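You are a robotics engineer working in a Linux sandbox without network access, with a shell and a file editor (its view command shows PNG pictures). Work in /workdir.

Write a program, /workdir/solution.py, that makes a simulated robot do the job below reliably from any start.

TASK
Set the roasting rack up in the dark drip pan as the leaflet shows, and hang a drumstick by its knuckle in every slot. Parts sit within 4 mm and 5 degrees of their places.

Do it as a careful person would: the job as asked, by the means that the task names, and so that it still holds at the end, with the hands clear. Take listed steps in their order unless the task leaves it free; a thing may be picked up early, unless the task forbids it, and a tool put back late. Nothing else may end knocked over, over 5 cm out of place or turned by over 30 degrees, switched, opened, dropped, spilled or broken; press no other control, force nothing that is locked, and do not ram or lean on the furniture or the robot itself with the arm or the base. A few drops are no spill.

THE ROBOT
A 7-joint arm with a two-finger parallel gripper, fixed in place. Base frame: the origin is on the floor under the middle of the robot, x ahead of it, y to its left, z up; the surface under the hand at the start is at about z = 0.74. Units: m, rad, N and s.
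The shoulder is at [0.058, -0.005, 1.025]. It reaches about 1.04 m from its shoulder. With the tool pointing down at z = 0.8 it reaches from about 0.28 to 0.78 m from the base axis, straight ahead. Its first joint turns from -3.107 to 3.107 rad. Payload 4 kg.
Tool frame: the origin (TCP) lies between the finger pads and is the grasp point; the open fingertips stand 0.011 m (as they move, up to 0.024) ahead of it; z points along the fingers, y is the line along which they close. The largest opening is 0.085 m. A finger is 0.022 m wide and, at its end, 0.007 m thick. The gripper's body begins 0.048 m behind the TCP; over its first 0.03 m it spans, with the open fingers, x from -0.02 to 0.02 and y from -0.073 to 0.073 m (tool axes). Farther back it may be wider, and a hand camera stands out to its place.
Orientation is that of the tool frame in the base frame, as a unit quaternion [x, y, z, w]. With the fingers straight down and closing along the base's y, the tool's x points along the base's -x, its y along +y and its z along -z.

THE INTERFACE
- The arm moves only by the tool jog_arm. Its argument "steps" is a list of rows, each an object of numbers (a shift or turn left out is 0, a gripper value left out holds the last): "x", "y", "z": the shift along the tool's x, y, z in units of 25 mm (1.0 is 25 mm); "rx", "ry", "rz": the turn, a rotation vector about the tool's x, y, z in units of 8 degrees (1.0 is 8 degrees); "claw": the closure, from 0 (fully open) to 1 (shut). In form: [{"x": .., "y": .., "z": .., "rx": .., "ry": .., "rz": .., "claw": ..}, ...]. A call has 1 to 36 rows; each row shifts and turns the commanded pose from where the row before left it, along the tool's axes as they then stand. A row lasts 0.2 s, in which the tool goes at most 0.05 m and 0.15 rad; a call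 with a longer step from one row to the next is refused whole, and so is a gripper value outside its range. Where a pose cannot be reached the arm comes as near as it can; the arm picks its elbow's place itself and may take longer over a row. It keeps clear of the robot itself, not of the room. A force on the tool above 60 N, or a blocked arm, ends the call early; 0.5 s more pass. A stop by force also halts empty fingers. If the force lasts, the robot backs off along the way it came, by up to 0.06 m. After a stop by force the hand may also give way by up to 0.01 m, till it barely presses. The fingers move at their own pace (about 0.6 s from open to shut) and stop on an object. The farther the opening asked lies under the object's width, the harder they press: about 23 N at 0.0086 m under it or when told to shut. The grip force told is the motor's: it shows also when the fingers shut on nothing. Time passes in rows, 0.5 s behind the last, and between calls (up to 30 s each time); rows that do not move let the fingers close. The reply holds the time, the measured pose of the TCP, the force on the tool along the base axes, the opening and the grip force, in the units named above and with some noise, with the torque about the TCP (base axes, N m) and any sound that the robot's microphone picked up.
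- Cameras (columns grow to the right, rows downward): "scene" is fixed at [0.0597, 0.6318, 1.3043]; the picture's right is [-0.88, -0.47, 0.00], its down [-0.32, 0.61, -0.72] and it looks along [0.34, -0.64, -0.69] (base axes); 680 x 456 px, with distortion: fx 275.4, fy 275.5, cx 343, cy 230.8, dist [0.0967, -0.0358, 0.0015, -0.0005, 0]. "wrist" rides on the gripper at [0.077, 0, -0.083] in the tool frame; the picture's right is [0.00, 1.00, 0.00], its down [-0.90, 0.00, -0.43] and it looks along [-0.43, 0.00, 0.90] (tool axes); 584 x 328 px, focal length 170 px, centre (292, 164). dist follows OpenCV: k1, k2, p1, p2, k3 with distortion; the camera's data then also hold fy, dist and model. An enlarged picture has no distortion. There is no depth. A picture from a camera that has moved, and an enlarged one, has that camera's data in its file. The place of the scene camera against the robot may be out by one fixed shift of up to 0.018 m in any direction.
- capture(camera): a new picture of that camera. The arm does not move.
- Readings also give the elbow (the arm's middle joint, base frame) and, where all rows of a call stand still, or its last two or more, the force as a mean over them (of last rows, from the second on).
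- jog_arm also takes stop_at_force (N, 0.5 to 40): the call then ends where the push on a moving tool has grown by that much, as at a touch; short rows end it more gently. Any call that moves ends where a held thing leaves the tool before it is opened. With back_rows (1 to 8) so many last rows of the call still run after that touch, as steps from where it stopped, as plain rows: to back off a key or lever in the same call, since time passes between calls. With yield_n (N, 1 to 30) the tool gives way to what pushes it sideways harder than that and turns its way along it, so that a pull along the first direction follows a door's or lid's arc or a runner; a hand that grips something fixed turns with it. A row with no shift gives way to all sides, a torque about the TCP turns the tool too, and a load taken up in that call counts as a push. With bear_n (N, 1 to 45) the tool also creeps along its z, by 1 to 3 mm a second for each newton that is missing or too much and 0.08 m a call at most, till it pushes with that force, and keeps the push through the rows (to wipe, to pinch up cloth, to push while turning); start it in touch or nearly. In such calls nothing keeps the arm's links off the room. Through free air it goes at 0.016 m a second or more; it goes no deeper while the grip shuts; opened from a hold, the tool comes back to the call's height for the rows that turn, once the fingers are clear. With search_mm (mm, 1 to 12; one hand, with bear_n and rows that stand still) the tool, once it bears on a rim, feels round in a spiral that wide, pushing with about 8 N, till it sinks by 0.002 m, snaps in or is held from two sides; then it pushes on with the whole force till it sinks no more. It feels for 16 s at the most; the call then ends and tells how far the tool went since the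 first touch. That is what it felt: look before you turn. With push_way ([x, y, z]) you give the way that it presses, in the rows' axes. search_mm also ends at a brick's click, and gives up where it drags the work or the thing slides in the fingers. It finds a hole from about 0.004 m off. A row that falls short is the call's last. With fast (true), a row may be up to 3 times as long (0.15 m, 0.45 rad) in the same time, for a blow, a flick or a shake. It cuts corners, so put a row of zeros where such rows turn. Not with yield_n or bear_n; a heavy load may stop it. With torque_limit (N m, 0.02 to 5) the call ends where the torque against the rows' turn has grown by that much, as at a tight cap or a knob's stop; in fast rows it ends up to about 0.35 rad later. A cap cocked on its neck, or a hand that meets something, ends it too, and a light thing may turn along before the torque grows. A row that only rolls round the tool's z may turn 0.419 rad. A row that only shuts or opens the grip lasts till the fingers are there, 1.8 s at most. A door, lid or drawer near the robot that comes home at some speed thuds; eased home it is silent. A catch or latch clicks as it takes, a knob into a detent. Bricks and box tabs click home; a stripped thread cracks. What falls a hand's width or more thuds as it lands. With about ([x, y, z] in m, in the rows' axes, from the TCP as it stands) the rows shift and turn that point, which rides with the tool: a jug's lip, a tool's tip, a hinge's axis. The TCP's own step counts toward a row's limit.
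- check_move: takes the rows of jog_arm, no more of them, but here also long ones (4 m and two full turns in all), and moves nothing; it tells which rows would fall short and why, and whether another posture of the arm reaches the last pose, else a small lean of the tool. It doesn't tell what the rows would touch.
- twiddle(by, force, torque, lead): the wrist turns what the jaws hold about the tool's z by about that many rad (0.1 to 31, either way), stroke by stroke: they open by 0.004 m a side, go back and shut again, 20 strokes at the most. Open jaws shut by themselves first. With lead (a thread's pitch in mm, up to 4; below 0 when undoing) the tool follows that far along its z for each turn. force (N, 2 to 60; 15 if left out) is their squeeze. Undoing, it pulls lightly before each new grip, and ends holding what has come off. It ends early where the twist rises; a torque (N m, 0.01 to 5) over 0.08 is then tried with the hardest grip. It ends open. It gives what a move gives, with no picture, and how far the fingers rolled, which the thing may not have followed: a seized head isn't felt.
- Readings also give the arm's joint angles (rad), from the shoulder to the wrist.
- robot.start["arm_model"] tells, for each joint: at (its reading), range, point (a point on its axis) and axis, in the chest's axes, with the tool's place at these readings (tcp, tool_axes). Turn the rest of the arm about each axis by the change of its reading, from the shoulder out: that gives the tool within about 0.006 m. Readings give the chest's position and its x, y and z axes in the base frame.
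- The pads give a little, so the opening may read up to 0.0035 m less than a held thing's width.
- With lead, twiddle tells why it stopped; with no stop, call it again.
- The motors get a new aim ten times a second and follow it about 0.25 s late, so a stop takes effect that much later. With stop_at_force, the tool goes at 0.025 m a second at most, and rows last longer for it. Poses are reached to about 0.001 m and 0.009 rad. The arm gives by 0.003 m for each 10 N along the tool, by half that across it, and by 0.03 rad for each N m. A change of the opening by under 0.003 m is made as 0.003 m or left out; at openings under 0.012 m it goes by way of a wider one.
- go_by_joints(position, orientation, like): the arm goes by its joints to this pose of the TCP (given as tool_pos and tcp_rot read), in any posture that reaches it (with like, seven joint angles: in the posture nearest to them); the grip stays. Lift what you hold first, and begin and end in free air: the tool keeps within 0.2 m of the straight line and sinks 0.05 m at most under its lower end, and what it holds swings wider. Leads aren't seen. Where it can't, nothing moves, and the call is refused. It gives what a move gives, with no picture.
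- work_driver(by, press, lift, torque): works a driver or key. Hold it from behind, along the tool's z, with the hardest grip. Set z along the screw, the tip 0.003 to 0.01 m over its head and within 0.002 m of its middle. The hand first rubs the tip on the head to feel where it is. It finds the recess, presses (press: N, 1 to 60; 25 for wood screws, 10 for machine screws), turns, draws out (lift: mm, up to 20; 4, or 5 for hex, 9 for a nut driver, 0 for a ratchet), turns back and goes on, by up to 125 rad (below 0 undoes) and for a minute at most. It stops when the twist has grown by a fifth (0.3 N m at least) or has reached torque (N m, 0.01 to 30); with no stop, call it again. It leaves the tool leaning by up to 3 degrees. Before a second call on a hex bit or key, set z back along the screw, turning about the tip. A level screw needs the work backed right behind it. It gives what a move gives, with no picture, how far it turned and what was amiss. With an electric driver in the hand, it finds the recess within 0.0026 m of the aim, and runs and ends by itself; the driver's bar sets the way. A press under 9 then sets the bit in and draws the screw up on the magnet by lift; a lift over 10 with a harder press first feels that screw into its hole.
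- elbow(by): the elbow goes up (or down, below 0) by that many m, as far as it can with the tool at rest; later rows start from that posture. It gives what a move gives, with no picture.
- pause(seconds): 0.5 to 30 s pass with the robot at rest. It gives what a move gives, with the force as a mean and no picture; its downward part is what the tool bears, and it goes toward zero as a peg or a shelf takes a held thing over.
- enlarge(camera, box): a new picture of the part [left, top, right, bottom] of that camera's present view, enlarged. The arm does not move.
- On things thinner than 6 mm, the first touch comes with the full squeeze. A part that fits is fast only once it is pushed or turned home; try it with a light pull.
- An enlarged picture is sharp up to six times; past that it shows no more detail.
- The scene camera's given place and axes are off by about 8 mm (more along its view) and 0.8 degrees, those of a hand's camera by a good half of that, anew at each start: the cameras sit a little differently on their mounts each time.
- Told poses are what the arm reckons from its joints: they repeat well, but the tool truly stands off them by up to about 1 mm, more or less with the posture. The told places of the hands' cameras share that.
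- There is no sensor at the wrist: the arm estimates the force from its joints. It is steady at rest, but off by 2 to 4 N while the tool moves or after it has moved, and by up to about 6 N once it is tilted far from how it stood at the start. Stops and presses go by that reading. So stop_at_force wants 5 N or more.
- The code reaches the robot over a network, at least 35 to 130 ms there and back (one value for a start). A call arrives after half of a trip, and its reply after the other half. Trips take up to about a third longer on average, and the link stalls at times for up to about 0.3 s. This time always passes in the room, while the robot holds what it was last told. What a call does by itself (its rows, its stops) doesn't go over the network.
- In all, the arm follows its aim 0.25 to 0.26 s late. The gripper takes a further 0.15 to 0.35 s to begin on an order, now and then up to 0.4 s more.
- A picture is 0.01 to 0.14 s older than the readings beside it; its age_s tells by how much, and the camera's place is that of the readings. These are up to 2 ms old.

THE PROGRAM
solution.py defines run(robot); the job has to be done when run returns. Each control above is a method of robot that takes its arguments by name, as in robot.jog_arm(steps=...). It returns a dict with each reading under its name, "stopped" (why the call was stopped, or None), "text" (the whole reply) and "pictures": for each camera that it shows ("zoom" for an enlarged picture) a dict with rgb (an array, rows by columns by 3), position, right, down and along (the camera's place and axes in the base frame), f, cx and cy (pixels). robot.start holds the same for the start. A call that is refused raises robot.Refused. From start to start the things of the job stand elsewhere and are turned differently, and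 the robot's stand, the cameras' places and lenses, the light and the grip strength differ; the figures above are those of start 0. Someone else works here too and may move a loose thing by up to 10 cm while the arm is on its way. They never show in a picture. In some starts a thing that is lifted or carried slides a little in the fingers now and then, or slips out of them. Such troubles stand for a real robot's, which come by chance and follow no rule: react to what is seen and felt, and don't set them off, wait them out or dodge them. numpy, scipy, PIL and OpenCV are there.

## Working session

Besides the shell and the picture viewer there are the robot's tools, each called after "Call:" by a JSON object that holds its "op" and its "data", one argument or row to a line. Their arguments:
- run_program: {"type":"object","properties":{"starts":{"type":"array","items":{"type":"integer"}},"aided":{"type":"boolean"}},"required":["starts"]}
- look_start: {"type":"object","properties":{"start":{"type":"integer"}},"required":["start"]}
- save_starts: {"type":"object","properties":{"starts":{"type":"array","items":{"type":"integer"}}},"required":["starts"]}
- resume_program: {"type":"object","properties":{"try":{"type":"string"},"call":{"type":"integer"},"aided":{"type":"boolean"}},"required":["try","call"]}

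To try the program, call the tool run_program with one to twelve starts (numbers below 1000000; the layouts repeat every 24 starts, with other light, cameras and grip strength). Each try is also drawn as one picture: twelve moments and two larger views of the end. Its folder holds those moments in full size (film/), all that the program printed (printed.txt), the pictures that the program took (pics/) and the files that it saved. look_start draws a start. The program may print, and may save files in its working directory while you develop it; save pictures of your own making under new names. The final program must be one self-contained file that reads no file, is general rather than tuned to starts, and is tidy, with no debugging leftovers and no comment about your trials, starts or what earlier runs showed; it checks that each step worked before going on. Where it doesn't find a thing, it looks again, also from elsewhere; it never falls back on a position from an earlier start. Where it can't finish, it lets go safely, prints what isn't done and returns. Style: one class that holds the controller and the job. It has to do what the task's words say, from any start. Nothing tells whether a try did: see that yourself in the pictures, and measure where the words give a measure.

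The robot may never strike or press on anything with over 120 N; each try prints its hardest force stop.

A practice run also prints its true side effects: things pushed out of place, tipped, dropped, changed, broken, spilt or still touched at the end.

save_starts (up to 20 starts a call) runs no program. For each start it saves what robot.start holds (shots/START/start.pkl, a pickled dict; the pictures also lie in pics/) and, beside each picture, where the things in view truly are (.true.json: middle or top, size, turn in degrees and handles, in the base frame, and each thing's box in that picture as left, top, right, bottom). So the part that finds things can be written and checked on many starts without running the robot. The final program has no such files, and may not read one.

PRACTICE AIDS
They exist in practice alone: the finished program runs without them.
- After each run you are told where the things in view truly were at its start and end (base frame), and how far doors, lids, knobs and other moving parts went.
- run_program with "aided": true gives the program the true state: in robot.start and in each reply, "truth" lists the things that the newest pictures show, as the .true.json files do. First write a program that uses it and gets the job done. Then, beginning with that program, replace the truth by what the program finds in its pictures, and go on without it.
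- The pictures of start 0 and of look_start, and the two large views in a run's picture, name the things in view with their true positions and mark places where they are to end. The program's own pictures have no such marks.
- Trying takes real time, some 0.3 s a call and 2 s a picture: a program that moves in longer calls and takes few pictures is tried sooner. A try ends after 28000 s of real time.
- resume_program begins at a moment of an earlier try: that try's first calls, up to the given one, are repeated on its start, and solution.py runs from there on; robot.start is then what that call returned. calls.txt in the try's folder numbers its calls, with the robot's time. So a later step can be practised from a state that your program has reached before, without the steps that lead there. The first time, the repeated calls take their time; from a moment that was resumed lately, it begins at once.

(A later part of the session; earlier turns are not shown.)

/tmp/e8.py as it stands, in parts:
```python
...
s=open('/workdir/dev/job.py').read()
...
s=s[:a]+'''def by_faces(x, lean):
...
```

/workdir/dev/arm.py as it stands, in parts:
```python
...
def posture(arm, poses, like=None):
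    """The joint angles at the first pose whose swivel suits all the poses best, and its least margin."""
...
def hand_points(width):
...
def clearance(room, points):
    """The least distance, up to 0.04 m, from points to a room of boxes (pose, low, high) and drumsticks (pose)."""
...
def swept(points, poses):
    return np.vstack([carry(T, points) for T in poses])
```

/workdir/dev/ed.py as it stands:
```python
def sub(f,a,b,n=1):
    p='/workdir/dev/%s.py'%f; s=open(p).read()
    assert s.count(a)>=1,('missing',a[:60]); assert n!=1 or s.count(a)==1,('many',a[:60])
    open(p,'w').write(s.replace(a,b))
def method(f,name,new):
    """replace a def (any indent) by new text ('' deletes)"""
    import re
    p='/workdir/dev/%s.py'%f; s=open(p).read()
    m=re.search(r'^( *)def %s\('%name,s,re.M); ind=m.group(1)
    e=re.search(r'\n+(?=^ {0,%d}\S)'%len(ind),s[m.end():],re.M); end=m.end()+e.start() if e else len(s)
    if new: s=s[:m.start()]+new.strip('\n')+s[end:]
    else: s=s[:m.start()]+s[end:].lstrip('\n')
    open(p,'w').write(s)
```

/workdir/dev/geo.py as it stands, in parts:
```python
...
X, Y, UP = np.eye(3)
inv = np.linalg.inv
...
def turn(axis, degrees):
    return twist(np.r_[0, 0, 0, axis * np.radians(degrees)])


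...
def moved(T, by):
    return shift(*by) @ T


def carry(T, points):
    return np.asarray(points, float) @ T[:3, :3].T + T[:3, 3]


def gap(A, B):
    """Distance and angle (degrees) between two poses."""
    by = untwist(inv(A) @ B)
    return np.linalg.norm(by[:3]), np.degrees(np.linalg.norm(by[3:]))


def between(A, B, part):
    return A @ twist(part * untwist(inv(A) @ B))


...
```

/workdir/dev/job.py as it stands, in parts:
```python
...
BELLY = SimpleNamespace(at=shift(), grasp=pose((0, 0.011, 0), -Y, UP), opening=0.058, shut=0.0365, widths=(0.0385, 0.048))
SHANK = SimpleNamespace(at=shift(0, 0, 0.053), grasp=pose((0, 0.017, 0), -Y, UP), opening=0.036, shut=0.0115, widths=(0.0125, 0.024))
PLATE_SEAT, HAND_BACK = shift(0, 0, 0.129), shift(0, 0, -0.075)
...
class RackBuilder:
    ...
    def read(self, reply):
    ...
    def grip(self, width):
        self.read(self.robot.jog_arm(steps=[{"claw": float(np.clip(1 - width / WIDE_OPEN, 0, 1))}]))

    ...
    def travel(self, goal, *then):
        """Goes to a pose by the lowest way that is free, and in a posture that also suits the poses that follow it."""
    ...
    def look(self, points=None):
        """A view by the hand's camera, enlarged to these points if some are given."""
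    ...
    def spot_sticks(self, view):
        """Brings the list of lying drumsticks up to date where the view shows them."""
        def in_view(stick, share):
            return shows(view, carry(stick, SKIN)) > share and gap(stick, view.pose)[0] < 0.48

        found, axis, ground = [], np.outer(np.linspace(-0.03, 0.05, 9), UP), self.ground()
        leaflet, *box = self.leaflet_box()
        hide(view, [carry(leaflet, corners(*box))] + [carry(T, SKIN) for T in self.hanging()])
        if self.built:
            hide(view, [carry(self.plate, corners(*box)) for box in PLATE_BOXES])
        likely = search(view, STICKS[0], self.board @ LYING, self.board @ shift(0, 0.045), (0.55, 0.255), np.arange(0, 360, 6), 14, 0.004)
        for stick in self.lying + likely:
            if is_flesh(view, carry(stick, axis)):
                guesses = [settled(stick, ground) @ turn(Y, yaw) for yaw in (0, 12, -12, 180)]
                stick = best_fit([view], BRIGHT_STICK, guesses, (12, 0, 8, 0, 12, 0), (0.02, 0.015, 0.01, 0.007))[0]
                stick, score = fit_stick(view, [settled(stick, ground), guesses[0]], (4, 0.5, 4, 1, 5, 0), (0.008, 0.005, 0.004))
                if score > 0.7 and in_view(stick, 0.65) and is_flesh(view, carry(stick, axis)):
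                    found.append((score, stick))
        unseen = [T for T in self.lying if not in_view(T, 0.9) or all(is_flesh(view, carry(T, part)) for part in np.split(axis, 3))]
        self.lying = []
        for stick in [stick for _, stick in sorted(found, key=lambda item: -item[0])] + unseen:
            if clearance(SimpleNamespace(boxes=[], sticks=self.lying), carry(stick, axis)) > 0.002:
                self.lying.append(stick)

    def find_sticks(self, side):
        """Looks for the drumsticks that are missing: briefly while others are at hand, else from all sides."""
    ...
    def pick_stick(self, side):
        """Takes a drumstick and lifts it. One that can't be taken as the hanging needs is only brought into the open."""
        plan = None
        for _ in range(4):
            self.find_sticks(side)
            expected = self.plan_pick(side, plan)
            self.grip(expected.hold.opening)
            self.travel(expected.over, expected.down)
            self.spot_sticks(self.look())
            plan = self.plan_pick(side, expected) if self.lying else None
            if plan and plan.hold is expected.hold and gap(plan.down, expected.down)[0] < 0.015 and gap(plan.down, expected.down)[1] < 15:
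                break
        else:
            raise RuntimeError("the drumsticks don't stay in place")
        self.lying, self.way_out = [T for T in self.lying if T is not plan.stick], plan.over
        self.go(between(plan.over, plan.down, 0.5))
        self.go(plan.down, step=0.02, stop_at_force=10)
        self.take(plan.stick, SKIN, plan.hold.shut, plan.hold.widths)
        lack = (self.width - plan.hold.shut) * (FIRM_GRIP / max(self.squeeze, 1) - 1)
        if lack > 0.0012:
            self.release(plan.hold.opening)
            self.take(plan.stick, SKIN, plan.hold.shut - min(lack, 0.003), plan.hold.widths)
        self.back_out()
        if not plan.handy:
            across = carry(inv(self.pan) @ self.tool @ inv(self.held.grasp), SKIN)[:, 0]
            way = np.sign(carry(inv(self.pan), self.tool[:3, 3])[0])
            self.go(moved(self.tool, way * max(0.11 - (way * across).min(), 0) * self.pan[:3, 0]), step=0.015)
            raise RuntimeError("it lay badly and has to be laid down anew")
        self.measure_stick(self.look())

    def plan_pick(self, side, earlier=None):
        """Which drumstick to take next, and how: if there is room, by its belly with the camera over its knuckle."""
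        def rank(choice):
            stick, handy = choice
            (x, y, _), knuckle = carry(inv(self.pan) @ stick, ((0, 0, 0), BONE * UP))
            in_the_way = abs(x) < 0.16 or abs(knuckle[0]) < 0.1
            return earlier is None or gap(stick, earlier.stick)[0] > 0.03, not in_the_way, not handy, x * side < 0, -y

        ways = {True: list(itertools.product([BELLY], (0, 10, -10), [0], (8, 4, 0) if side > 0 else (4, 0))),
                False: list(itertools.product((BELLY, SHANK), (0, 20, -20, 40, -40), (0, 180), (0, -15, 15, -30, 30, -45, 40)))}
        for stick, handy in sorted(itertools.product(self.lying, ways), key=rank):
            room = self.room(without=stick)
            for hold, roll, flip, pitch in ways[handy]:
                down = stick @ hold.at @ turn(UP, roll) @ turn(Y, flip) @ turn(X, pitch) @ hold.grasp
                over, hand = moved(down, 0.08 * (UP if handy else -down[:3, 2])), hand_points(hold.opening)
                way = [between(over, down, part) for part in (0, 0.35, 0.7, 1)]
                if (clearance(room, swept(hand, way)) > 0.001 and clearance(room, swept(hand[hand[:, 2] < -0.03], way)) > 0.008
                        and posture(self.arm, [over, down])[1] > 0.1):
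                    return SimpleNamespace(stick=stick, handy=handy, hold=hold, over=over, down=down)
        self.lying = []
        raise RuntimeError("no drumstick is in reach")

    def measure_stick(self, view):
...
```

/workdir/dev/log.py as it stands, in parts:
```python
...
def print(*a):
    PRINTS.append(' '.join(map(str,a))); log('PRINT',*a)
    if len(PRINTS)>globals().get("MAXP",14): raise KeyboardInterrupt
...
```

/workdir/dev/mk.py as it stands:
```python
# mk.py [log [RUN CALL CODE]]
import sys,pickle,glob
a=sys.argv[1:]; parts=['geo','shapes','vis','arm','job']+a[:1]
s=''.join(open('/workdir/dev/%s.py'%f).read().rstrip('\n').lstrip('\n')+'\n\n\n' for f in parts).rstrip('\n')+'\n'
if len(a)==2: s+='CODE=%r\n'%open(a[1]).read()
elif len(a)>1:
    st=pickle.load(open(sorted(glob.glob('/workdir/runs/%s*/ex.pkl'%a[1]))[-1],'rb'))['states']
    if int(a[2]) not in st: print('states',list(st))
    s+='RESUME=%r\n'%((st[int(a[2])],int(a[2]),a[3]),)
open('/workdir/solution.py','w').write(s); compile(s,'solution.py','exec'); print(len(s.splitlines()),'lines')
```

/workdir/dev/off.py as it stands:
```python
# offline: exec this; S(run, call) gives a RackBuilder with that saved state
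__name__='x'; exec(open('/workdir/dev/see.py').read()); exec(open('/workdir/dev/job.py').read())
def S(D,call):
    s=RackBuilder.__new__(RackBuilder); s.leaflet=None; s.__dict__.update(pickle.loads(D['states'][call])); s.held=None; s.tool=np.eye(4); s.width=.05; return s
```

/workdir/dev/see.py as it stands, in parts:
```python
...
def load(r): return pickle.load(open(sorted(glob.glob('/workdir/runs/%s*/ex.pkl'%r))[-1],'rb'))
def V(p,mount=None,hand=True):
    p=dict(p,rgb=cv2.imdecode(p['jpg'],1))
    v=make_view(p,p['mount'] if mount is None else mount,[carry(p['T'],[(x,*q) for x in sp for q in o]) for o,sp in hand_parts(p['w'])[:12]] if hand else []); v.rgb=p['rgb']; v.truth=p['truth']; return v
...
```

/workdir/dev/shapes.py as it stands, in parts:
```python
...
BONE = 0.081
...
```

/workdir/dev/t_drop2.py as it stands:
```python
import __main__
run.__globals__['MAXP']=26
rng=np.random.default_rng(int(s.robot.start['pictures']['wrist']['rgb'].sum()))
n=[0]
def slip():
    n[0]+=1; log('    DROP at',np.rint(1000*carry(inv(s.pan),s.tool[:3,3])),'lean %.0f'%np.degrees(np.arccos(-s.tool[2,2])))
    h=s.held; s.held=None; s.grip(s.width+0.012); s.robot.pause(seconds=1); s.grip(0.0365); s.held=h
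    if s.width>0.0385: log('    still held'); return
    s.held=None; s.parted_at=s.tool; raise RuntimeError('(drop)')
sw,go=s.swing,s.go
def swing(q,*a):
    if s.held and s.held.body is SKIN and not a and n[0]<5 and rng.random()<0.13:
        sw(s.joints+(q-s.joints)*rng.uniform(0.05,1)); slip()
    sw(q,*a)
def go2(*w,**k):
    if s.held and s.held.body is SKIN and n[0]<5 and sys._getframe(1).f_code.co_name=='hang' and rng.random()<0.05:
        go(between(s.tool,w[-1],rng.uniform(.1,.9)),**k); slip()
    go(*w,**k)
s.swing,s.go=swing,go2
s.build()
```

View /workdir/m1.png

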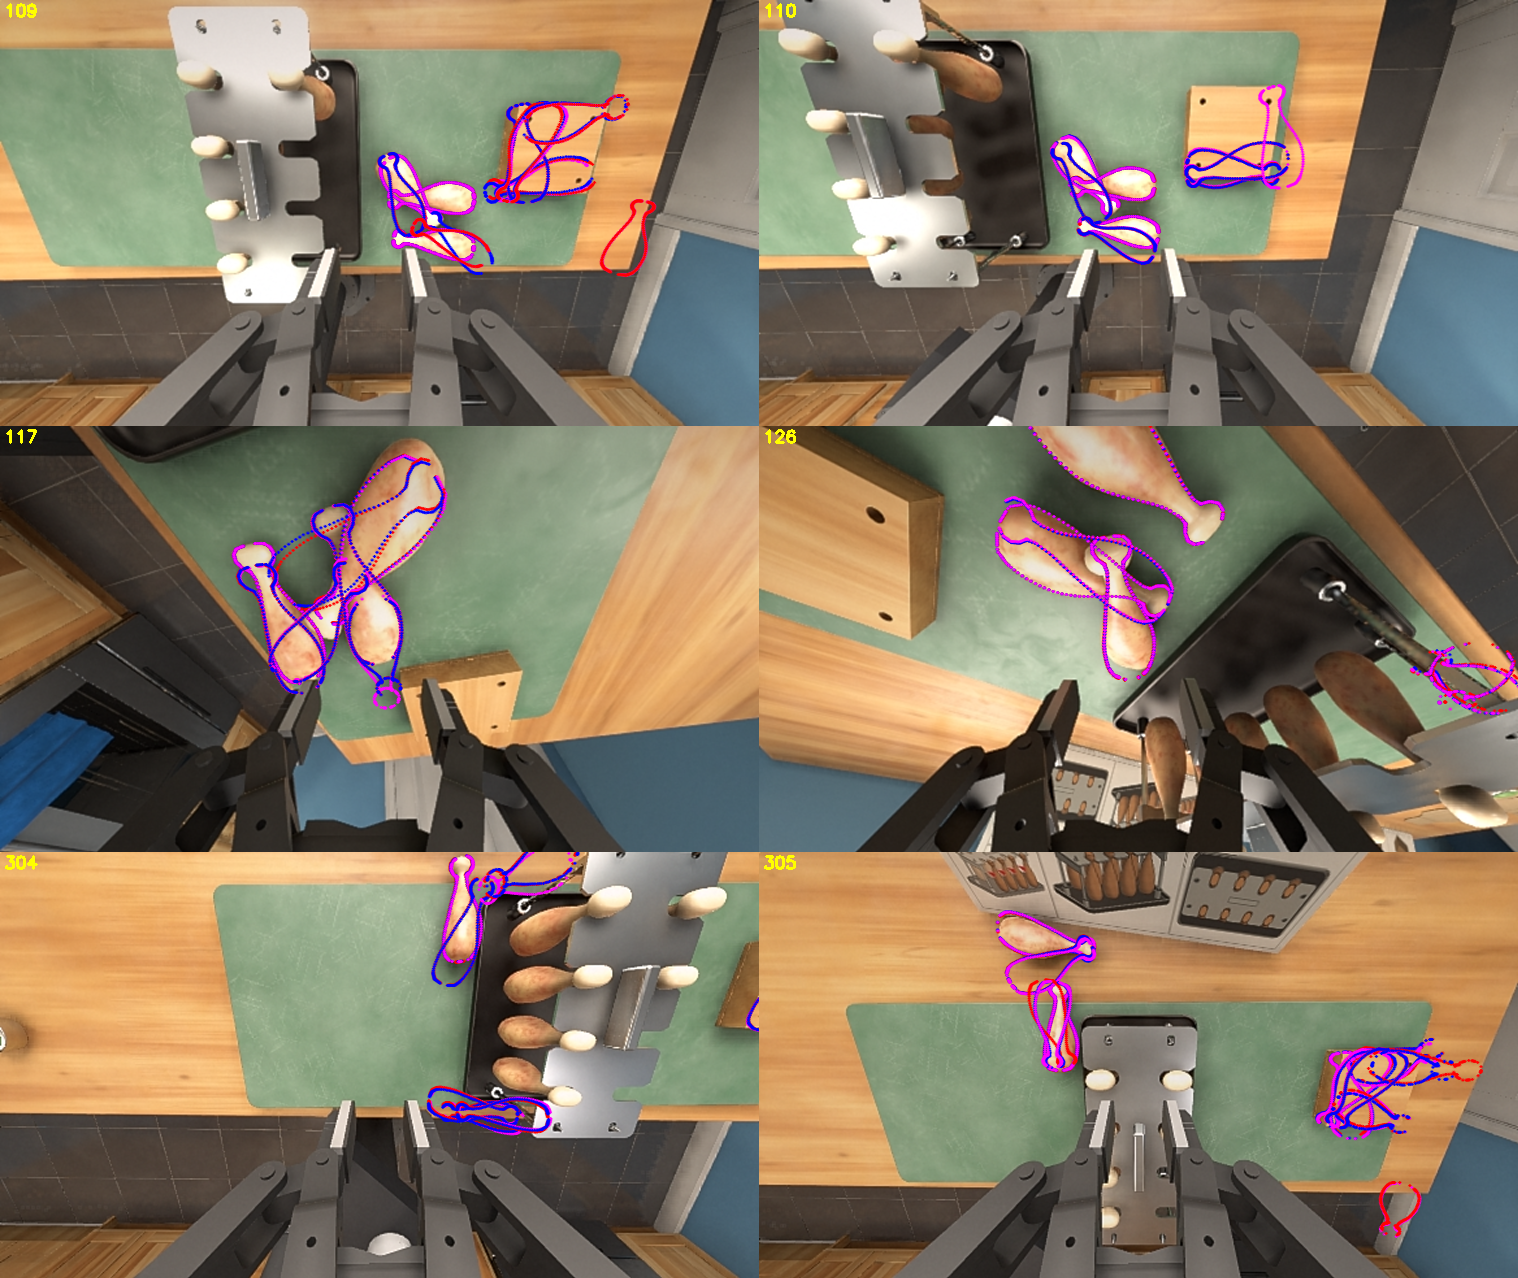

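```bash
cd /workdir && cat > dev/lf4.py <<'EOF'
exec(open('/workdir/dev/off.py').read())
D=load('043_start82'); print(list(D['states'])[-22:])
k=[k for k in D['states'] if k>861][0]; s=S(D,k)
s.lying=[]
for i in (304,305): s.spot_sticks(V(D['pics'][i]))
print(s.leaflet is not None,[np.rint(1000*carry(inv(s.pan)@T,[(0,0,0),BONE*UP])) for T in s.lying])
for stick in s.lying:
    room=s.room(without=stick); R=[]
    for hold,roll,flip,pitch in itertools.product((BELLY,SHANK),range(-60,61,10),(0,180),range(-70,71,10)):
        down=stick@hold.at@turn(UP,roll)@turn(Y,flip)@turn(X,pitch)@hold.grasp
        over,hand=moved(down,-0.08*down[:3,2]),hand_points(hold.opening)
        m=posture(s.arm,[over,down])[1]
        if m<0.05: continue
        way=[between(over,down,p) for p in (0,.35,.7,1)]
        R.append((min(clearance(room,swept(hand,way))-.001,clearance(room,swept(hand[hand[:,2]<-.03],way))-.008),clearance(room,swept(hand,way)),m,hold is BELLY,roll,flip,pitch))
    R.sort(reverse=True); print(len(R))
    for r in R[:10]: print('%.1f %.1f m%.2f'%(r[0]*1000,r[1]*1000,r[2]),r[3:])
EOF
python dev/lf4.py; for r in 026 029 037; do echo $r; grep -c "slipped out\|left the tool" runs/${r}_*/log.txt | tr '\n' ' '; echo; done
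```

```text
[795, 823, 851, 871, 889, 907, 925, 943, 961, 979, 997, 1015, 1018, 1021, 1039, 1057, 1075, 1093, 1111, 1129, 1147, 1165]
True [array([[-142.,  245.,    8.],
       [ -63.,  230.,   -1.]]), array([[-114.,  104.,   19.],
       [-113.,  183.,    4.]])]
280
-1.6 -0.6 m0.53 (False, 20, 180, 0)
-1.8 -0.8 m0.52 (False, 20, 180, 10)
-2.8 -1.8 m0.50 (False, 20, 0, -20)
-2.8 -1.8 m0.50 (False, 20, 180, 20)
-4.0 -3.0 m0.53 (False, 10, 180, 0)
-4.0 -3.0 m0.53 (False, 10, 0, 0)
-4.2 -3.2 m0.48 (False, 20, 180, 30)
-4.2 -3.2 m0.48 (False, 20, 0, -30)
-5.6 -3.8 m0.52 (False, 10, 180, 10)
-5.6 -3.8 m0.52 (False, 10, 0, -10)
376
-1.4 3.8 m0.52 (False, 0, 0, -10)
-1.4 3.8 m0.37 (False, 0, 180, 10)
-1.4 -0.4 m0.51 (False, -10, 0, -10)
-1.4 -0.4 m0.33 (False, -10, 180, 10)
-1.5 -0.5 m0.49 (True, -20, 0, -10)
-1.5 -0.5 m0.34 (True, -20, 180, 10)
-2.8 -1.8 m0.49 (True, -20, 0, -20)
-2.8 -1.8 m0.35 (True, -20, 180, 20)
-3.1 -2.1 m0.51 (False, -10, 0, -20)
-3.1 -2.1 m0.34 (False, -10, 180, 20)
026
runs/026_start26/log.txt:0 runs/026_start27/log.txt:0 runs/026_start28/log.txt:0 runs/026_start29/log.txt:0 runs/026_start30/log.txt:2 runs/026_start31/log.txt:0 
029
runs/029_start32/log.txt:0 runs/029_start33/log.txt:0 runs/029_start35/log.txt:0 runs/029_start48/log.txt:0 runs/029_start49/log.txt:0 runs/029_start50/log.txt:0 runs/029_start52/log.txt:0 runs/029_start53/log.txt:2 runs/029_start58/log.txt:0 
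037
runs/037_start51/log.txt:0 runs/037_start54/log.txt:0 runs/037_start55/log.txt:0 runs/037_start56/log.txt:0 runs/037_start57/log.txt:0 runs/037_start59/log.txt:0 runs/037_start72/log.txt:6 runs/037_start73/log.txt:0 runs/037_start74/log.txt:4 runs/037_start76/log.txt:4 
```

```bash
cd /workdir && python - <<'EOF'
import sys
sys.path.insert(0,'/workdir/dev')
from ed import *
sub('job','''        plan = None
        for _ in range(4):
            self.find_sticks(side)
            expected = self.plan_pick(side, plan)
            self.grip(expected.hold.opening)
            self.travel(expected.over, expected.down)
            self.spot_sticks(self.look())
            plan = self.plan_pick(side, expected) if self.lying else None
            if plan and plan.hold is expected.hold and gap(plan.down, expected.down)[0] < 0.015 and gap(plan.down, expected.down)[1] < 15:
                break
''','''        self.find_sticks(side)
        plan = self.plan_pick(side)
        for _ in range(5):
            self.grip(plan.hold.opening)
            self.travel(plan.over, plan.down)
            self.spot_sticks(self.look())
            expected, plan = plan, self.plan_pick(side, plan)
            distance, angle = gap(plan.down, expected.down)
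            if plan.hold is expected.hold and distance < 0.015 and angle < 15:
                break
''')
sub('job','''        ways = {True: list(itertools.product([BELLY], (0, 10, -10), [0], (8, 4, 0) if side > 0 else (4, 0))),
                False: list(itertools.product((BELLY, SHANK), (0, 20, -20, 40, -40), (0, 180), (0, -15, 15, -30, 30, -45, 40)))}
        for stick, handy in sorted(itertools.product(self.lying, ways), key=rank):
''','''        rolls, pitches = (0, 12, -12, 25, -25, 40, -40), (0, -15, 15, -30, 30, -45, 40)
        ways = {True: list(itertools.product([BELLY], (0, 10, -10), [0], (8, 4, 0) if side > 0 else (4, 0))),
                False: list(itertools.product((BELLY, SHANK), rolls, (0, 180), pitches))}
        plans = []
        for stick, handy in sorted(itertools.product(self.lying, ways), key=rank):
''')
sub('job','''                if (clearance(room, swept(hand, way)) > 0.001 and clearance(room, swept(hand[hand[:, 2] < -0.03], way)) > 0.008
                        and posture(self.arm, [over, down])[1] > 0.1):
                    return SimpleNamespace(stick=stick, handy=handy, hold=hold, over=over, down=down)
        self.lying = []
        raise RuntimeError("no drumstick is in reach")
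''','''                if posture(self.arm, [over, down])[1] > 0.1:
                    spare = min(clearance(room, swept(hand, way)) - 0.001, clearance(room, swept(hand[hand[:, 2] < -0.03], way)) - 0.008)
                    plans.append(SimpleNamespace(spare=spare, stick=stick, handy=handy, hold=hold, over=over, down=down))
                    if spare > 0:
                        return plans[-1]
        if all(plan.spare < -0.004 for plan in plans):
            self.lying = []
            raise RuntimeError("no drumstick is in reach")
        return max(plans, key=lambda plan: plan.spare)
''')
sub('job',"opening=0.036, shut=0.0115","opening=0.03, shut=0.0115")
sub('job',"sticks=self.lying), carry(stick, axis)) > 0.002:","sticks=self.lying), carry(stick, axis[:6])) > 0.002:")
EOF
cat > dev/lf4.py <<'EOF'
exec(open('/workdir/dev/off.py').read())
import time
for run,k0,pics in (('043_start82',861,(304,305)),('043_start75',370,(109,110,112,117,126))):
    D=load(run); k=[k for k in D['states'] if k>k0][0]; s=S(D,k)
    for i in pics:
        s.spot_sticks(V(D['pics'][i])); print(i,[np.rint(1000*carry(inv(s.pan)@T,[(0,0,0),BONE*UP])).ravel().tolist() for T in s.lying])
    while s.lying:
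        t=time.time(); p=s.plan_pick(1); print(np.rint(1000*carry(inv(s.pan),p.stick[:3,3])),p.spare,p.handy,p.hold is BELLY,np.degrees(np.arccos(-p.down[2,2])),time.time()-t); s.lying=[T for T in s.lying if T is not p.stick]
EOF
python dev/lf4.py; cat dev/lf3.py
```

```text
304 [[-113.0, 102.0, 20.0, -114.0, 182.0, 5.0]]
305 [[-142.0, 245.0, 8.0, -63.0, 230.0, -1.0], [-114.0, 104.0, 19.0, -113.0, 183.0, 4.0]]
[-142.  245.    8.] -0.0011971548933091816 False False 13.39111576243158 3.9504427909851074
[-114.  104.   19.] -0.002945847932097511 False False 12.66780849151678 2.1798155307769775
109 [[216.0, -111.0, 20.0, 135.0, -104.0, 11.0], [208.0, -39.0, 20.0, 127.0, -42.0, 11.0]]
110 [[214.0, -111.0, 20.0, 134.0, -104.0, 10.0], [141.0, -13.0, 20.0, 187.0, -79.0, 11.0], [208.0, -39.0, 20.0, 127.0, -42.0, 11.0]]
112 [[210.0, -36.0, 20.0, 132.0, -17.0, 12.0], [214.0, -111.0, 20.0, 134.0, -104.0, 10.0]]
117 [[216.0, -111.0, 20.0, 135.0, -105.0, 12.0], [208.0, -39.0, 20.0, 128.0, -44.0, 11.0]]
126 [[215.0, -109.0, 20.0, 135.0, -105.0, 12.0], [208.0, -38.0, 20.0, 127.0, -43.0, 11.0]]
[208. -38.  20.] 0.00615774583763237 True True 14.069825007968749 0.017400741577148438
[ 215. -109.   20.] 0.008925512101066513 True True 13.389769113323778 0.016509532928466797
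exec(open('/workdir/dev/off.py').read())
import time
rng=np.random.default_rng(0)
for r in('039_start75','039_start82','037_start59'):
    D=load(r); c=[c for c in D['states'] if len(pickle.loads(D['states'][c])['hung'])==4]; s=S(D,max(c) if c else max(D['states']))
    t=[t for p in D['pics'] for t in p['truth'] or [] if 'leaf' in t['name']][0]; s.leaflet=shift(*t['centre'][:2],.74)@turn(UP,t['yaw'])@shift(0,-.0965)
    print(r,(untwist(inv(s.board)@s.leaflet)/MM_DEGREES).round())
    for y in(.2,.17,.14,.1,0,-.1,-.14):
        row=''
        for x in(-.3,-.2,-.15,-.12,.12,.15,.2,.26):
            for yaw in(0,60,120,180,240,300):
                T=settled(s.board@shift(x,y)@turn(UP,yaw)@LYING,s.ground()); s.lying=[]
                if clearance(SimpleNamespace(boxes=[b for b in s.room().boxes[len(s.ground()):]],sticks=s.hanging()),carry(T,SKIN))<0: row+=' '; continue
                s.lying=[T]
                try: p=s.plan_pick(1); row+='h' if p.handy else 'b' if p.hold is BELLY else 's'
                except RuntimeError as e: row+='X'
            row+='|'
        print('%5.2f'%y,row,flush=True)
```

```bash
cd /workdir && python dev/mk.py log dev/t_drop2.py
```

```text
1634 lines
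```

Call:
{"op": "run_program", "data": {
  "starts": [75,82,103,105,106,107],
  "aided": true
}}

```text
start 75: the program ran to its end; ended at 1057 s after 661 calls; force stops 0; side effects: none; picture: runs/044_start75/film.png
truly, at the start (base frame, m): dark drip pan middle [0.549, 0.345, 0.767], turned -46.0 degrees; steel leg frame middle [0.783, 0.085, 0.824], turned -46.0 degrees; steel leg frame middle [0.841, 0.14, 0.824], turned -46.0 degrees; slotted steel plate middle [0.223, 0.649, 0.764], turned -52.0 degrees; chicken drumstick middle [0.334, 0.408, 0.77], turned 47.0 degrees; chicken drumstick middle [0.391, 0.455, 0.77], turned 44.0 degrees; chicken drumstick middle [0.441, 0.505, 0.77], turned 40.0 degrees; chicken drumstick middle [0.501, 0.558, 0.77], turned 43.0 degrees; chicken drumstick middle [0.606, 0.128, 0.77], turned -141.0 degrees; chicken drumstick middle [0.651, 0.182, 0.77], turned -135.0 degrees; chicken drumstick middle [0.712, 0.231, 0.77], turned -137.0 degrees; chicken drumstick middle [0.763, 0.281, 0.77], turned -132.0 degrees; green cutting board middle [0.549, 0.345, 0.746], turned -46.0 degrees
truly, at the end (base frame, m): dark drip pan middle [0.548, 0.345, 0.767], turned -46.0 degrees; steel leg frame middle [0.636, 0.43, 0.822], turned -46.0 degrees; steel leg frame middle [0.461, 0.261, 0.822], turned -46.0 degrees; slotted steel plate middle [0.549, 0.346, 0.89], turned -46.0 degrees; chicken drumstick middle [0.464, 0.314, 0.834], turned -46.0 degrees; chicken drumstick middle [0.504, 0.353, 0.834], turned -45.0 degrees; chicken drumstick middle [0.544, 0.393, 0.834], turned -46.0 degrees; chicken drumstick middle [0.585, 0.43, 0.834], turned -46.0 degrees; chicken drumstick middle [0.595,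 0.339, 0.834], turned -46.0 degrees; chicken drumstick middle [0.515, 0.263, 0.834], turned 133.0 degrees; chicken drumstick middle [0.554, 0.301, 0.834], turned 134.0 degrees; chicken drumstick middle [0.634, 0.378, 0.834], turned -46.0 degrees; green cutting board middle [0.549, 0.345, 0.746], turned -46.0 degrees; frame stand middle [0.812, 0.113, 0.767], turned -46.0 degrees; drumstick rack leaflet middle [0.779, 0.631, 0.873], turned -46.0 degrees
a drumstick: (drop) | a drumstick: (drop) | a drumstick: (drop) | a drumstick: it lay badly and has to be laid down anew | a drumstick: (drop) | a drumstick: it slipped out of the fingers | a drumstick: it lay badly and has to be laid down anew | a drumstick: it lay badly and has to be laid down anew | Done: the rack stands and eight drumsticks hang in it.

start 82: the program ran to its end; ended at 1774 s after 975 calls; force stops 0; side effects: none; picture: runs/044_start82/film.png
truly, at the start (base frame, m): dark drip pan middle [0.545, 0.216, 0.767], turned -44.0 degrees; steel leg frame middle [0.789, -0.035, 0.824], turned -44.0 degrees; steel leg frame middle [0.845, 0.023, 0.824], turned -44.0 degrees; slotted steel plate middle [0.231, 0.513, 0.764], turned -23.0 degrees; chicken drumstick middle [0.328, 0.27, 0.77], turned 49.0 degrees; chicken drumstick middle [0.383, 0.319, 0.77], turned 46.0 degrees; chicken drumstick middle [0.431, 0.371, 0.77], turned 42.0 degrees; chicken drumstick middle [0.489, 0.426, 0.77], turned 45.0 degrees; chicken drumstick middle [0.611, 0.001, 0.77], turned -138.0 degrees; chicken drumstick middle [0.653, 0.057, 0.77], turned -132.0 degrees; chicken drumstick middle [0.713, 0.108, 0.77], turned -135.0 degrees; chicken drumstick middle [0.761, 0.16, 0.77], turned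 -130.0 degrees; frame stand middle [0.818, -0.005, 0.767], turned -44.0 degrees; green cutting board middle [0.545, 0.216, 0.746], turned -44.0 degrees
truly, at the end (base frame, m): dark drip pan middle [0.546, 0.216, 0.767], turned -44.0 degrees; steel leg frame middle [0.461, 0.129, 0.822], turned -44.0 degrees; steel leg frame middle [0.631, 0.304, 0.822], turned 136.0 degrees; slotted steel plate middle [0.546, 0.217, 0.89], turned -44.0 degrees; chicken drumstick middle [0.461, 0.181, 0.834], turned -44.0 degrees; chicken drumstick middle [0.5, 0.222, 0.834], turned -44.0 degrees; chicken drumstick middle [0.539, 0.262, 0.834], turned -43.0 degrees; chicken drumstick middle [0.513, 0.131, 0.834], turned -44.0 degrees; chicken drumstick middle [0.552, 0.171, 0.834], turned -44.0 degrees; chicken drumstick middle [0.591, 0.212, 0.834], turned -45.0 degrees; chicken drumstick middle [0.63, 0.252, 0.834], turned -45.0 degrees; chicken drumstick middle [0.579, 0.302, 0.834], turned -45.0 degrees; green cutting board middle [0.545, 0.216, 0.746], turned -44.0 degrees; frame stand middle [0.818, -0.005, 0.767], turned -44.0 degrees; drumstick rack leaflet middle [0.789, 0.465, 0.873], turned -51.0 degrees
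the far frame: it slipped out of the fingers | a drumstick: (drop) | a drumstick: it lay badly and has to be laid down anew | a drumstick: (drop) | a drumstick: it lay badly and has to be laid down anew | a drumstick: (drop) | a drumstick: (drop) | a drumstick: (drop) | a drumstick: it lay badly and has to be laid down anew | a drumstick: it slipped out of the fingers | a drumstick: it lay badly a

start 103: the program ran to its end; ended at 1976 s after 1027 calls; force stops 0; side effects: none; picture: runs/044_start103/film.png
truly, at the start (base frame, m): dark drip pan middle [0.551, 0.304, 0.767], turned -46.0 degrees; steel leg frame middle [0.788, 0.046, 0.824], turned -46.0 degrees; steel leg frame middle [0.845, 0.102, 0.824], turned -46.0 degrees; slotted steel plate middle [0.219, 0.561, 0.764], turned -138.0 degrees; chicken drumstick middle [0.336, 0.365, 0.77], turned 48.0 degrees; chicken drumstick middle [0.392, 0.412, 0.77], turned 45.0 degrees; chicken drumstick middle [0.442, 0.463, 0.77], turned 40.0 degrees; chicken drumstick middle [0.501, 0.516, 0.77], turned 44.0 degrees; chicken drumstick middle [0.611, 0.088, 0.77], turned -140.0 degrees; chicken drumstick middle [0.655, 0.142, 0.77], turned -134.0 degrees; chicken drumstick middle [0.716, 0.192, 0.77], turned -136.0 degrees; chicken drumstick middle [0.766, 0.242, 0.77], turned -132.0 degrees; green cutting board middle [0.551, 0.304, 0.746], turned -46.0 degrees
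truly, at the end (base frame, m): dark drip pan middle [0.551, 0.305, 0.767], turned -46.0 degrees; steel leg frame middle [0.639, 0.391, 0.822], turned -46.0 degrees; steel leg frame middle [0.464, 0.219, 0.822], turned -46.0 degrees; slotted steel plate middle [0.552, 0.306, 0.89], turned 134.0 degrees; chicken drumstick middle [0.506, 0.313, 0.834], turned 135.0 degrees; chicken drumstick middle [0.547, 0.352, 0.834], turned -45.0 degrees; chicken drumstick middle [0.587, 0.39, 0.835], turned -46.0 degrees; chicken drumstick middle [0.516, 0.221, 0.834], turned -46.0 degrees; chicken drumstick middle [0.555, 0.259, 0.834], turned -46.0 degrees; chicken drumstick middle [0.598, 0.3, 0.834], turned -46.0 degrees; chicken drumstick middle [0.638, 0.339, 0.835], turned -46.0 degrees; chicken drumstick middle [0.467, 0.273, 0.834], turned -45.0 degrees; green cutting board middle [0.551, 0.304, 0.746], turned -46.0 degrees; drumstick rack leaflet middle [0.761, 0.54, 0.873], turned -55.0 degrees; frame stand middle [0.818, 0.076, 0.767], turned -45.0 degrees
a drumstick: (drop) | a drumstick: (drop) | a drumstick: (drop) | a drumstick: (drop) | a drumstick: it lay badly and has to be laid down anew | a drumstick: no drumstick is in reach | a drumstick: no drumstick is in reach | a drumstick: it lay badly and has to be laid down anew | Done: the rack stands and eight drumsticks hang in it.

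start 105: the program ran to its end; ended at 1308 s after 733 calls; force stops 0; side effects: none; picture: runs/044_start105/film.png
truly, at the start (base frame, m): dark drip pan middle [0.553, 0.233, 0.767], turned -45.0 degrees; steel leg frame middle [0.791, -0.024, 0.824], turned -45.0 degrees; steel leg frame middle [0.848, 0.033, 0.824], turned -45.0 degrees; slotted steel plate middle [0.234, 0.484, 0.764], turned 106.0 degrees; chicken drumstick middle [0.337, 0.293, 0.77], turned 48.0 degrees; chicken drumstick middle [0.393, 0.34, 0.77], turned 45.0 degrees; chicken drumstick middle [0.442, 0.391, 0.77], turned 40.0 degrees; chicken drumstick middle [0.501, 0.445, 0.77], turned 44.0 degrees; chicken drumstick middle [0.613, 0.017, 0.77], turned -140.0 degrees; chicken drumstick middle [0.657, 0.072, 0.77], turned -134.0 degrees; chicken drumstick middle [0.718, 0.122, 0.77], turned -136.0 degrees; chicken drumstick middle [0.768, 0.173, 0.77], turned -131.0 degrees
truly, at the end (base frame, m): dark drip pan middle [0.553, 0.233, 0.767], turned -45.0 degrees; steel leg frame middle [0.466, 0.147, 0.822], turned -45.0 degrees; steel leg frame middle [0.64, 0.319, 0.822], turned 135.0 degrees; slotted steel plate middle [0.554, 0.233, 0.89], turned 135.0 degrees; chicken drumstick middle [0.588, 0.319, 0.834], turned -46.0 degrees; chicken drumstick middle [0.468, 0.199, 0.834], turned -46.0 degrees; chicken drumstick middle [0.508, 0.239, 0.834], turned -45.0 degrees; chicken drumstick middle [0.548, 0.279, 0.834], turned -45.0 degrees; chicken drumstick middle [0.518, 0.149, 0.834], turned -46.0 degrees; chicken drumstick middle [0.56, 0.187, 0.834], turned -46.0 degrees; chicken drumstick middle [0.598, 0.228, 0.834], turned -46.0 degrees;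 chicken drumstick middle [0.64, 0.267, 0.834], turned -45.0 degrees; green cutting board middle [0.553, 0.233, 0.746], turned -45.0 degrees; frame stand middle [0.82, 0.006, 0.767], turned -45.0 degrees; drumstick rack leaflet middle [0.711, 0.543, 0.873], turned -47.0 degrees
the far frame: it slipped out of the fingers | a drumstick: (drop) | a drumstick: it slid in the fingers | a drumstick: (drop) | a drumstick: the arm fell short | a drumstick: it lay badly and has to be laid down anew | a drumstick: (drop) | a drumstick: (drop) | a drumstick: (drop) | Done: the rack stands and eight drumsticks hang in it.

start 106: the program ran to its end; ended at 1127 s after 657 calls; force stops 0; side effects: none; picture: runs/044_start106/film.png
truly, at the start (base frame, m): dark drip pan middle [0.545, 0.216, 0.767], turned -44.0 degrees; steel leg frame middle [0.789, -0.035, 0.824], turned -44.0 degrees; steel leg frame middle [0.845, 0.023, 0.824], turned -44.0 degrees; slotted steel plate middle [0.231, 0.513, 0.764], turned -23.0 degrees; chicken drumstick middle [0.328, 0.27, 0.77], turned 49.0 degrees; chicken drumstick middle [0.383, 0.319, 0.77], turned 46.0 degrees; chicken drumstick middle [0.431, 0.371, 0.77], turned 42.0 degrees; chicken drumstick middle [0.489, 0.426, 0.77], turned 45.0 degrees; chicken drumstick middle [0.611, 0.001, 0.77], turned -138.0 degrees; chicken drumstick middle [0.653, 0.057, 0.77], turned -132.0 degrees; chicken drumstick middle [0.713, 0.108, 0.77], turned -135.0 degrees; chicken drumstick middle [0.761, 0.16, 0.77], turned -130.0 degrees; frame stand middle [0.818, -0.005, 0.767], turned -44.0 degrees; green cutting board middle [0.545, 0.216, 0.746], turned -44.0 degrees
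truly, at the end (base frame, m): dark drip pan middle [0.545, 0.217, 0.767], turned -44.0 degrees; steel leg frame middle [0.46, 0.129, 0.822], turned -44.0 degrees; steel leg frame middle [0.629, 0.305, 0.822], turned -44.0 degrees; slotted steel plate middle [0.546, 0.217, 0.89], turned -44.0 degrees; chicken drumstick middle [0.461, 0.181, 0.834], turned -44.0 degrees; chicken drumstick middle [0.5, 0.222, 0.834], turned -44.0 degrees; chicken drumstick middle [0.539, 0.262, 0.834], turned -44.0 degrees; chicken drumstick middle [0.578, 0.302, 0.834], turned -44.0 degrees; chicken drumstick middle [0.513, 0.131, 0.834], turned -44.0 degrees; chicken drumstick middle [0.552, 0.173, 0.834], turned -45.0 degrees; chicken drumstick middle [0.591, 0.213, 0.834], turned -45.0 degrees; chicken drumstick middle [0.63, 0.253, 0.834], turned 135.0 degrees; green cutting board middle [0.545, 0.216, 0.746], turned -44.0 degrees; drumstick rack leaflet middle [0.789, 0.465, 0.873], turned -51.0 degrees; frame stand middle [0.818, -0.005, 0.767], turned -44.0 degrees
a drumstick: (drop) | a drumstick: (drop) | a drumstick: (drop) | a drumstick: it lay badly and has to be laid down anew | a drumstick: (drop) | a drumstick: the arm fell short | Done: the rack stands and eight drumsticks hang in it.

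start 107: the program ran to its end; ended at 1747 s after 1030 calls; force stops 0; side effects: none; picture: runs/044_start107/film.png
truly, at the start (base frame, m): dark drip pan middle [0.535, 0.353, 0.767], turned -45.0 degrees; steel leg frame middle [0.773, 0.096, 0.824], turned -45.0 degrees; steel leg frame middle [0.83, 0.152, 0.824], turned -45.0 degrees; slotted steel plate middle [0.246, 0.668, 0.764], turned -71.0 degrees; chicken drumstick middle [0.32, 0.412, 0.77], turned 48.0 degrees; chicken drumstick middle [0.375, 0.46, 0.77], turned 45.0 degrees; chicken drumstick middle [0.425, 0.511, 0.77], turned 40.0 degrees; chicken drumstick middle [0.484, 0.564, 0.77], turned 44.0 degrees; chicken drumstick middle [0.596, 0.136, 0.77], turned -140.0 degrees; chicken drumstick middle [0.639, 0.191, 0.77], turned -134.0 degrees; chicken drumstick middle [0.7, 0.241, 0.77], turned -136.0 degrees; chicken drumstick middle [0.75, 0.292, 0.77], turned -131.0 degrees; green cutting board middle [0.535, 0.353, 0.746], turned -45.0 degrees
truly, at the end (base frame, m): dark drip pan middle [0.537, 0.35, 0.767], turned -46.0 degrees; steel leg frame middle [0.625, 0.434, 0.822], turned -46.0 degrees; steel leg frame middle [0.448, 0.266, 0.822], turned -46.0 degrees; slotted steel plate middle [0.538, 0.351, 0.89], turned -46.0 degrees; chicken drumstick middle [0.493, 0.357, 0.834], turned -46.0 degrees; chicken drumstick middle [0.534, 0.397, 0.834], turned -46.0 degrees; chicken drumstick middle [0.451, 0.319, 0.834], turned -47.0 degrees; chicken drumstick middle [0.574, 0.435, 0.834], turned -46.0 degrees; chicken drumstick middle [0.541, 0.306, 0.834], turned -47.0 degrees; chicken drumstick middle [0.584, 0.344, 0.834], turned -47.0 degrees; chicken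 drumstick middle [0.502, 0.266, 0.834], turned -46.0 degrees; chicken drumstick middle [0.624, 0.382, 0.834], turned 133.0 degrees; green cutting board middle [0.535, 0.352, 0.746], turned -45.0 degrees; drumstick rack leaflet middle [0.805, 0.476, 0.873], turned -44.0 degrees; frame stand middle [0.802, 0.125, 0.767], turned -45.0 degrees
a drumstick: (drop) | a drumstick: it can't be hung as it is held | a drumstick: (drop) | a drumstick: it can't be hung as it is held | a drumstick: it can't be hung as it is held | a drumstick: (drop) | a drumstick: the arm fell short | a drumstick: there is no free way | a drumstick: it can't be hung as it is held | a drumstick: it can't be hung as it is held | a drumstick: it can't be hung as i
```

```bash
cd /workdir && grep -v "KNUCKLE\|knuckles\|follow_plate\|nudge\|pinch\|set_knuckle" runs/044_start107/log.txt | sed -n '/^hang/,$p' | cut -c1-130 | awk 'NR<=230' | grep -n "pick\|inhand\|PRINT\|DROP\|plan\|^hang\|took\|put_down\|STOP\|CLEAR"
```

```text
1:hang [-1.0, 0.084] t=215 call=106
2:    pick [-205.  114.   20.] handy lean 11
4:    pick [-206.  113.   20.] handy lean 10
5:    took w 43.2 F 19.2
7:    inhand [ 1.3 -0.5  0.7 -3.   0.2  0.5]
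8:    plan tilt 10 roll -39 m 0.34
9:    DROP at [-111.  104.  204.] lean 77
10:PRINT Trouble with a drumstick: (drop)
13:hang [-1.0, 0.084] t=283 call=144
15:    pick [-56.  96.  26.] shank lean 39
17:    pick [-55.  95.  27.] shank lean 41
19:    pick [-209.   35.   20.] handy lean 9
21:    pick [-210.   35.   20.] handy lean 10
22:    took w 43.2 F 19.3
24:    inhand [ 1.1 -0.8 -0.3 -3.4 -0.1  0.7]
25:PRINT Trouble with a drumstick: it can't be hung as it is held
27:put_down [] t=361 call=172
28:    DROP at [-210.   30.   99.] lean 10
29:PRINT Trouble with a drumstick: (drop)
31:hang [-1.0, 0.084] t=378 call=186
32:    pick [-208.  -38.   20.] handy lean 10
34:    pick [-208.  -38.   20.] handy lean 10
35:    took w 43.2 F 19.3
37:    inhand [ 1.3 -0.7  0.6 -3.5 -0.5  0.6]
38:PRINT Trouble with a drumstick: it can't be hung as it is held
40:put_down [] t=403 call=194
41:hang [-1.0, 0.084] t=422 call=208
42:    pick [-214.   31.   20.] handy lean 10
44:    pick [-213.   31.   20.] handy lean 10
45:    took w 43.2 F 19.2
47:    inhand [ 1.3 -0.6  0.3 -3.  -0.6  0.4]
48:PRINT Trouble with a drumstick: it can't be hung as it is held
50:put_down [] t=448 call=216
51:hang [-1.0, 0.028] t=467 call=230
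52:    pick [-214.  -42.   20.] handy lean 10
54:    pick [-215.  -41.   20.] handy lean 10
55:    took w 43.2 F 18.8
57:    inhand [ 0.9  0.1  0.2 -3.4 -0.3  0.6]
58:    plan tilt 10 roll -20 m 0.34
60:    inhand [ 0.8 -0.9  0.9 -4.6 -0.1  0.9]
61:    plan tilt 10 roll -20 m 0.35
63:    inhand [ 0.8  0.1  0.2 -3.9 -0.2  1.2]
64:hang [-1.0, -0.028] t=540 call=266
65:    pick [-215.   30.   20.] handy lean 10
67:    pick [-215.   29.   20.] handy lean 10
68:    took w 43.2 F 18.8
70:    inhand [ 0.6 -1.7 -0.3 -3.3 -0.4  0.9]
71:    plan tilt 10 roll -10 m 0.30
72:    DROP at [-114.  -35.  114.] lean 70
73:PRINT Trouble with a drumstick: (drop)
76:hang [-1.0, -0.028] t=588 call=295
77:    pick [-213. -112.   20.] handy lean 9
79:    pick [-213. -112.   20.] handy lean 10
80:    took w 43.2 F 19.4
82:    inhand [ 1.1 -0.3  0.5 -3.8 -0.8  0.9]
83:    plan tilt 10 roll -10 m 0.30
85:    inhand [ 0.3 -1.8  0.9 -5.1 -0.6  0.9]
86:    plan tilt 10 roll -10 m 0.31
87:PRINT Trouble with a drumstick: the arm fell short
89:put_down [] t=626 call=309
90:hang [-1.0, -0.028] t=652 call=326
92:    pick [-113.  -36.   25.] handy lean 13
94:    pick [-112.  -36.   26.] handy lean 13
95:    took w 43.2 F 21.3
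97:    inhand [ 0.9 -2.9 -1.1  3.6 -0.8  0.1]
98:    plan tilt 10 roll -10 m 0.25
99:    CLEAR 2.2 ()
100:    CLEAR 6.6 (np.float64(0.011568216946224362),)
101:PRINT Trouble with a drumstick: there is no free way
103:put_down [] t=680 call=338
104:hang [-1.0, -0.028] t=698 call=352
105:    pick [-208. -115.   20.] handy lean 11
107:    pick [-209. -115.   20.] handy lean 10
108:    took w 43.2 F 19.4
110:    inhand [ 0.5 -1.2  0.2 -3.7 -0.2  0.6]
111:    plan tilt 10 roll -30 m 0.32
113:    inhand [ 0.5 -2.1  0.4 -4.8 -0.1  0.8]
114:    plan tilt 10 roll -30 m 0.33
116:    inhand [ 0.8 -1.6  0.6 -3.6 -0.2  1.1]
117:hang [-1.0, -0.084] t=772 call=387
118:    pick [-216.  -41.   20.] handy lean 10
120:    pick [-215.  -41.   20.] handy lean 10
121:    took w 43.2 F 18.9
123:    inhand [ 0.8 -0.5  0.8 -3.3 -0.2  1. ]
124:    plan tilt 16 roll 0 m 0.27
126:    inhand [ 0.8 -1.6  1.2 -4.4  0.1  1. ]
127:    plan tilt 16 roll 0 m 0.28
129:    inhand [ 0.8 -0.6  1.2 -3.5 -0.1  1.4]
130:hang [-1.0, 0.084] t=840 call=430
131:    pick [215. 113.  20.] handy lean 14
133:    pick [213. 113.  20.] handy lean 14
134:    took w 42.4 F 18.2
135:    took w 42.4 F 24.2
137:    inhand [ 0.6 -1.  -0.3 -3.5  0.1 10.3]
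138:PRINT Trouble with a drumstick: it can't be hung as it is held
140:put_down [] t=863 call=440
141:hang [-1.0, 0.084] t=873 call=454
142:    pick [215.  40.  20.] handy lean 10
144:    pick [215.  40.  20.] handy lean 10
145:    took w 43.2 F 19.1
147:    inhand [ 1.2 -0.6  0.9 -0.1 -1.3 -0.1]
148:PRINT Trouble with a drumstick: it can't be hung as it is held
150:put_down [] t=890 call=462
151:hang [-1.0, 0.084] t=900 call=476
152:    pick [215. 113.  20.] handy lean 14
154:    pick [215. 113.  20.] handy lean 14
155:    took w 42.4 F 18.7
157:    inhand [ 0.6  0.2  0.2 -3.6 -0.1 10.8]
158:PRINT Trouble with a drumstick: it can't be hung as it is held
160:put_down [] t=916 call=484
161:    DROP at [214. 111. 104.] lean 14
162:PRINT Trouble with a drumstick: (drop)
164:hang [-1.0, 0.084] t=925 call=498
165:    pick [213.  43.  20.] handy lean 10
167:    pick [213.  44.  20.] shank lean 9
169:    pick [213.  44.  20.] shank lean 9
170:    took w 17.9 F 18.8
171:PRINT Trouble with a drumstick: it lay badly and has to be laid down anew
173:put_down [] t=950 call=509
174:hang [-1.0, 0.028] t=958 call=523
175:hang [-1.0, -0.028] t=958 call=523
176:hang [-1.0, -0.084] t=958 call=523
177:hang [-1.0, 0.084] t=969 call=532
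178:    pick [216. 101.  20.] handy lean 14
180:    pick [216. 101.  20.] handy lean 14
181:    took w 42.4 F 18.7
183:    inhand [ 0.4 -0.  -0.3 -4.2  0.3 10.2]
184:PRINT Trouble with a drumstick: it can't be hung as it is held
186:put_down [] t=989 call=540
187:hang [-1.0, 0.084] t=999 call=554
188:    pick [215.  32.  20.] handy lean 10
190:    pick [215.  32.  20.] handy lean 10
191:    took w 43.2 F 19.2
193:    inhand [ 0.6 -0.4  1.  -3.5 -0.4  0.8]
194:PRINT Trouble with a drumstick: it can't be hung as it is held
196:put_down [] t=1016 call=562
197:hang [-1.0, 0.084] t=1026 call=576
198:    pick [215. 101.  20.] handy lean 14
200:    pick [215. 101.  20.] handy lean 14
201:    took w 42.4 F 18.0
202:    took w 42.4 F 24.0
204:    inhand [ 0.2 -0.7  0.2 -3.4  0.1 10.3]
205:PRINT Trouble with a drumstick: it can't be hung as it is held
207:put_down [] t=1046 call=586
208:hang [-1.0, 0.084] t=1056 call=600
209:    pick [215.  33.  20.] handy lean 10
211:    pick [215.  34.  20.] handy lean 10
212:    took w 43.2 F 18.7
214:    inhand [ 0.5 -1.4  0.2 -3.8  0.3 -0. ]
215:PRINT Trouble with a drumstick: it can't be hung as it is held
217:put_down [] t=1073 call=608
218:hang [-1.0, 0.084] t=1083 call=622
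219:    pick [215. 104.  20.] handy lean 14
221:    pick [214. 103.  20.] handy lean 14
222:    took w 42.4 F 18.4
224:    inhand [ 0.7 -0.1 -0.2 -3.7  0.  10.3]
225:PRINT Trouble with a drumstick: it can't be hung as it is held
227:put_down [] t=1099 call=630
228:    DROP at [215. 101. 108.] lean 14
229:PRINT Trouble with a drumstick: (drop)
```

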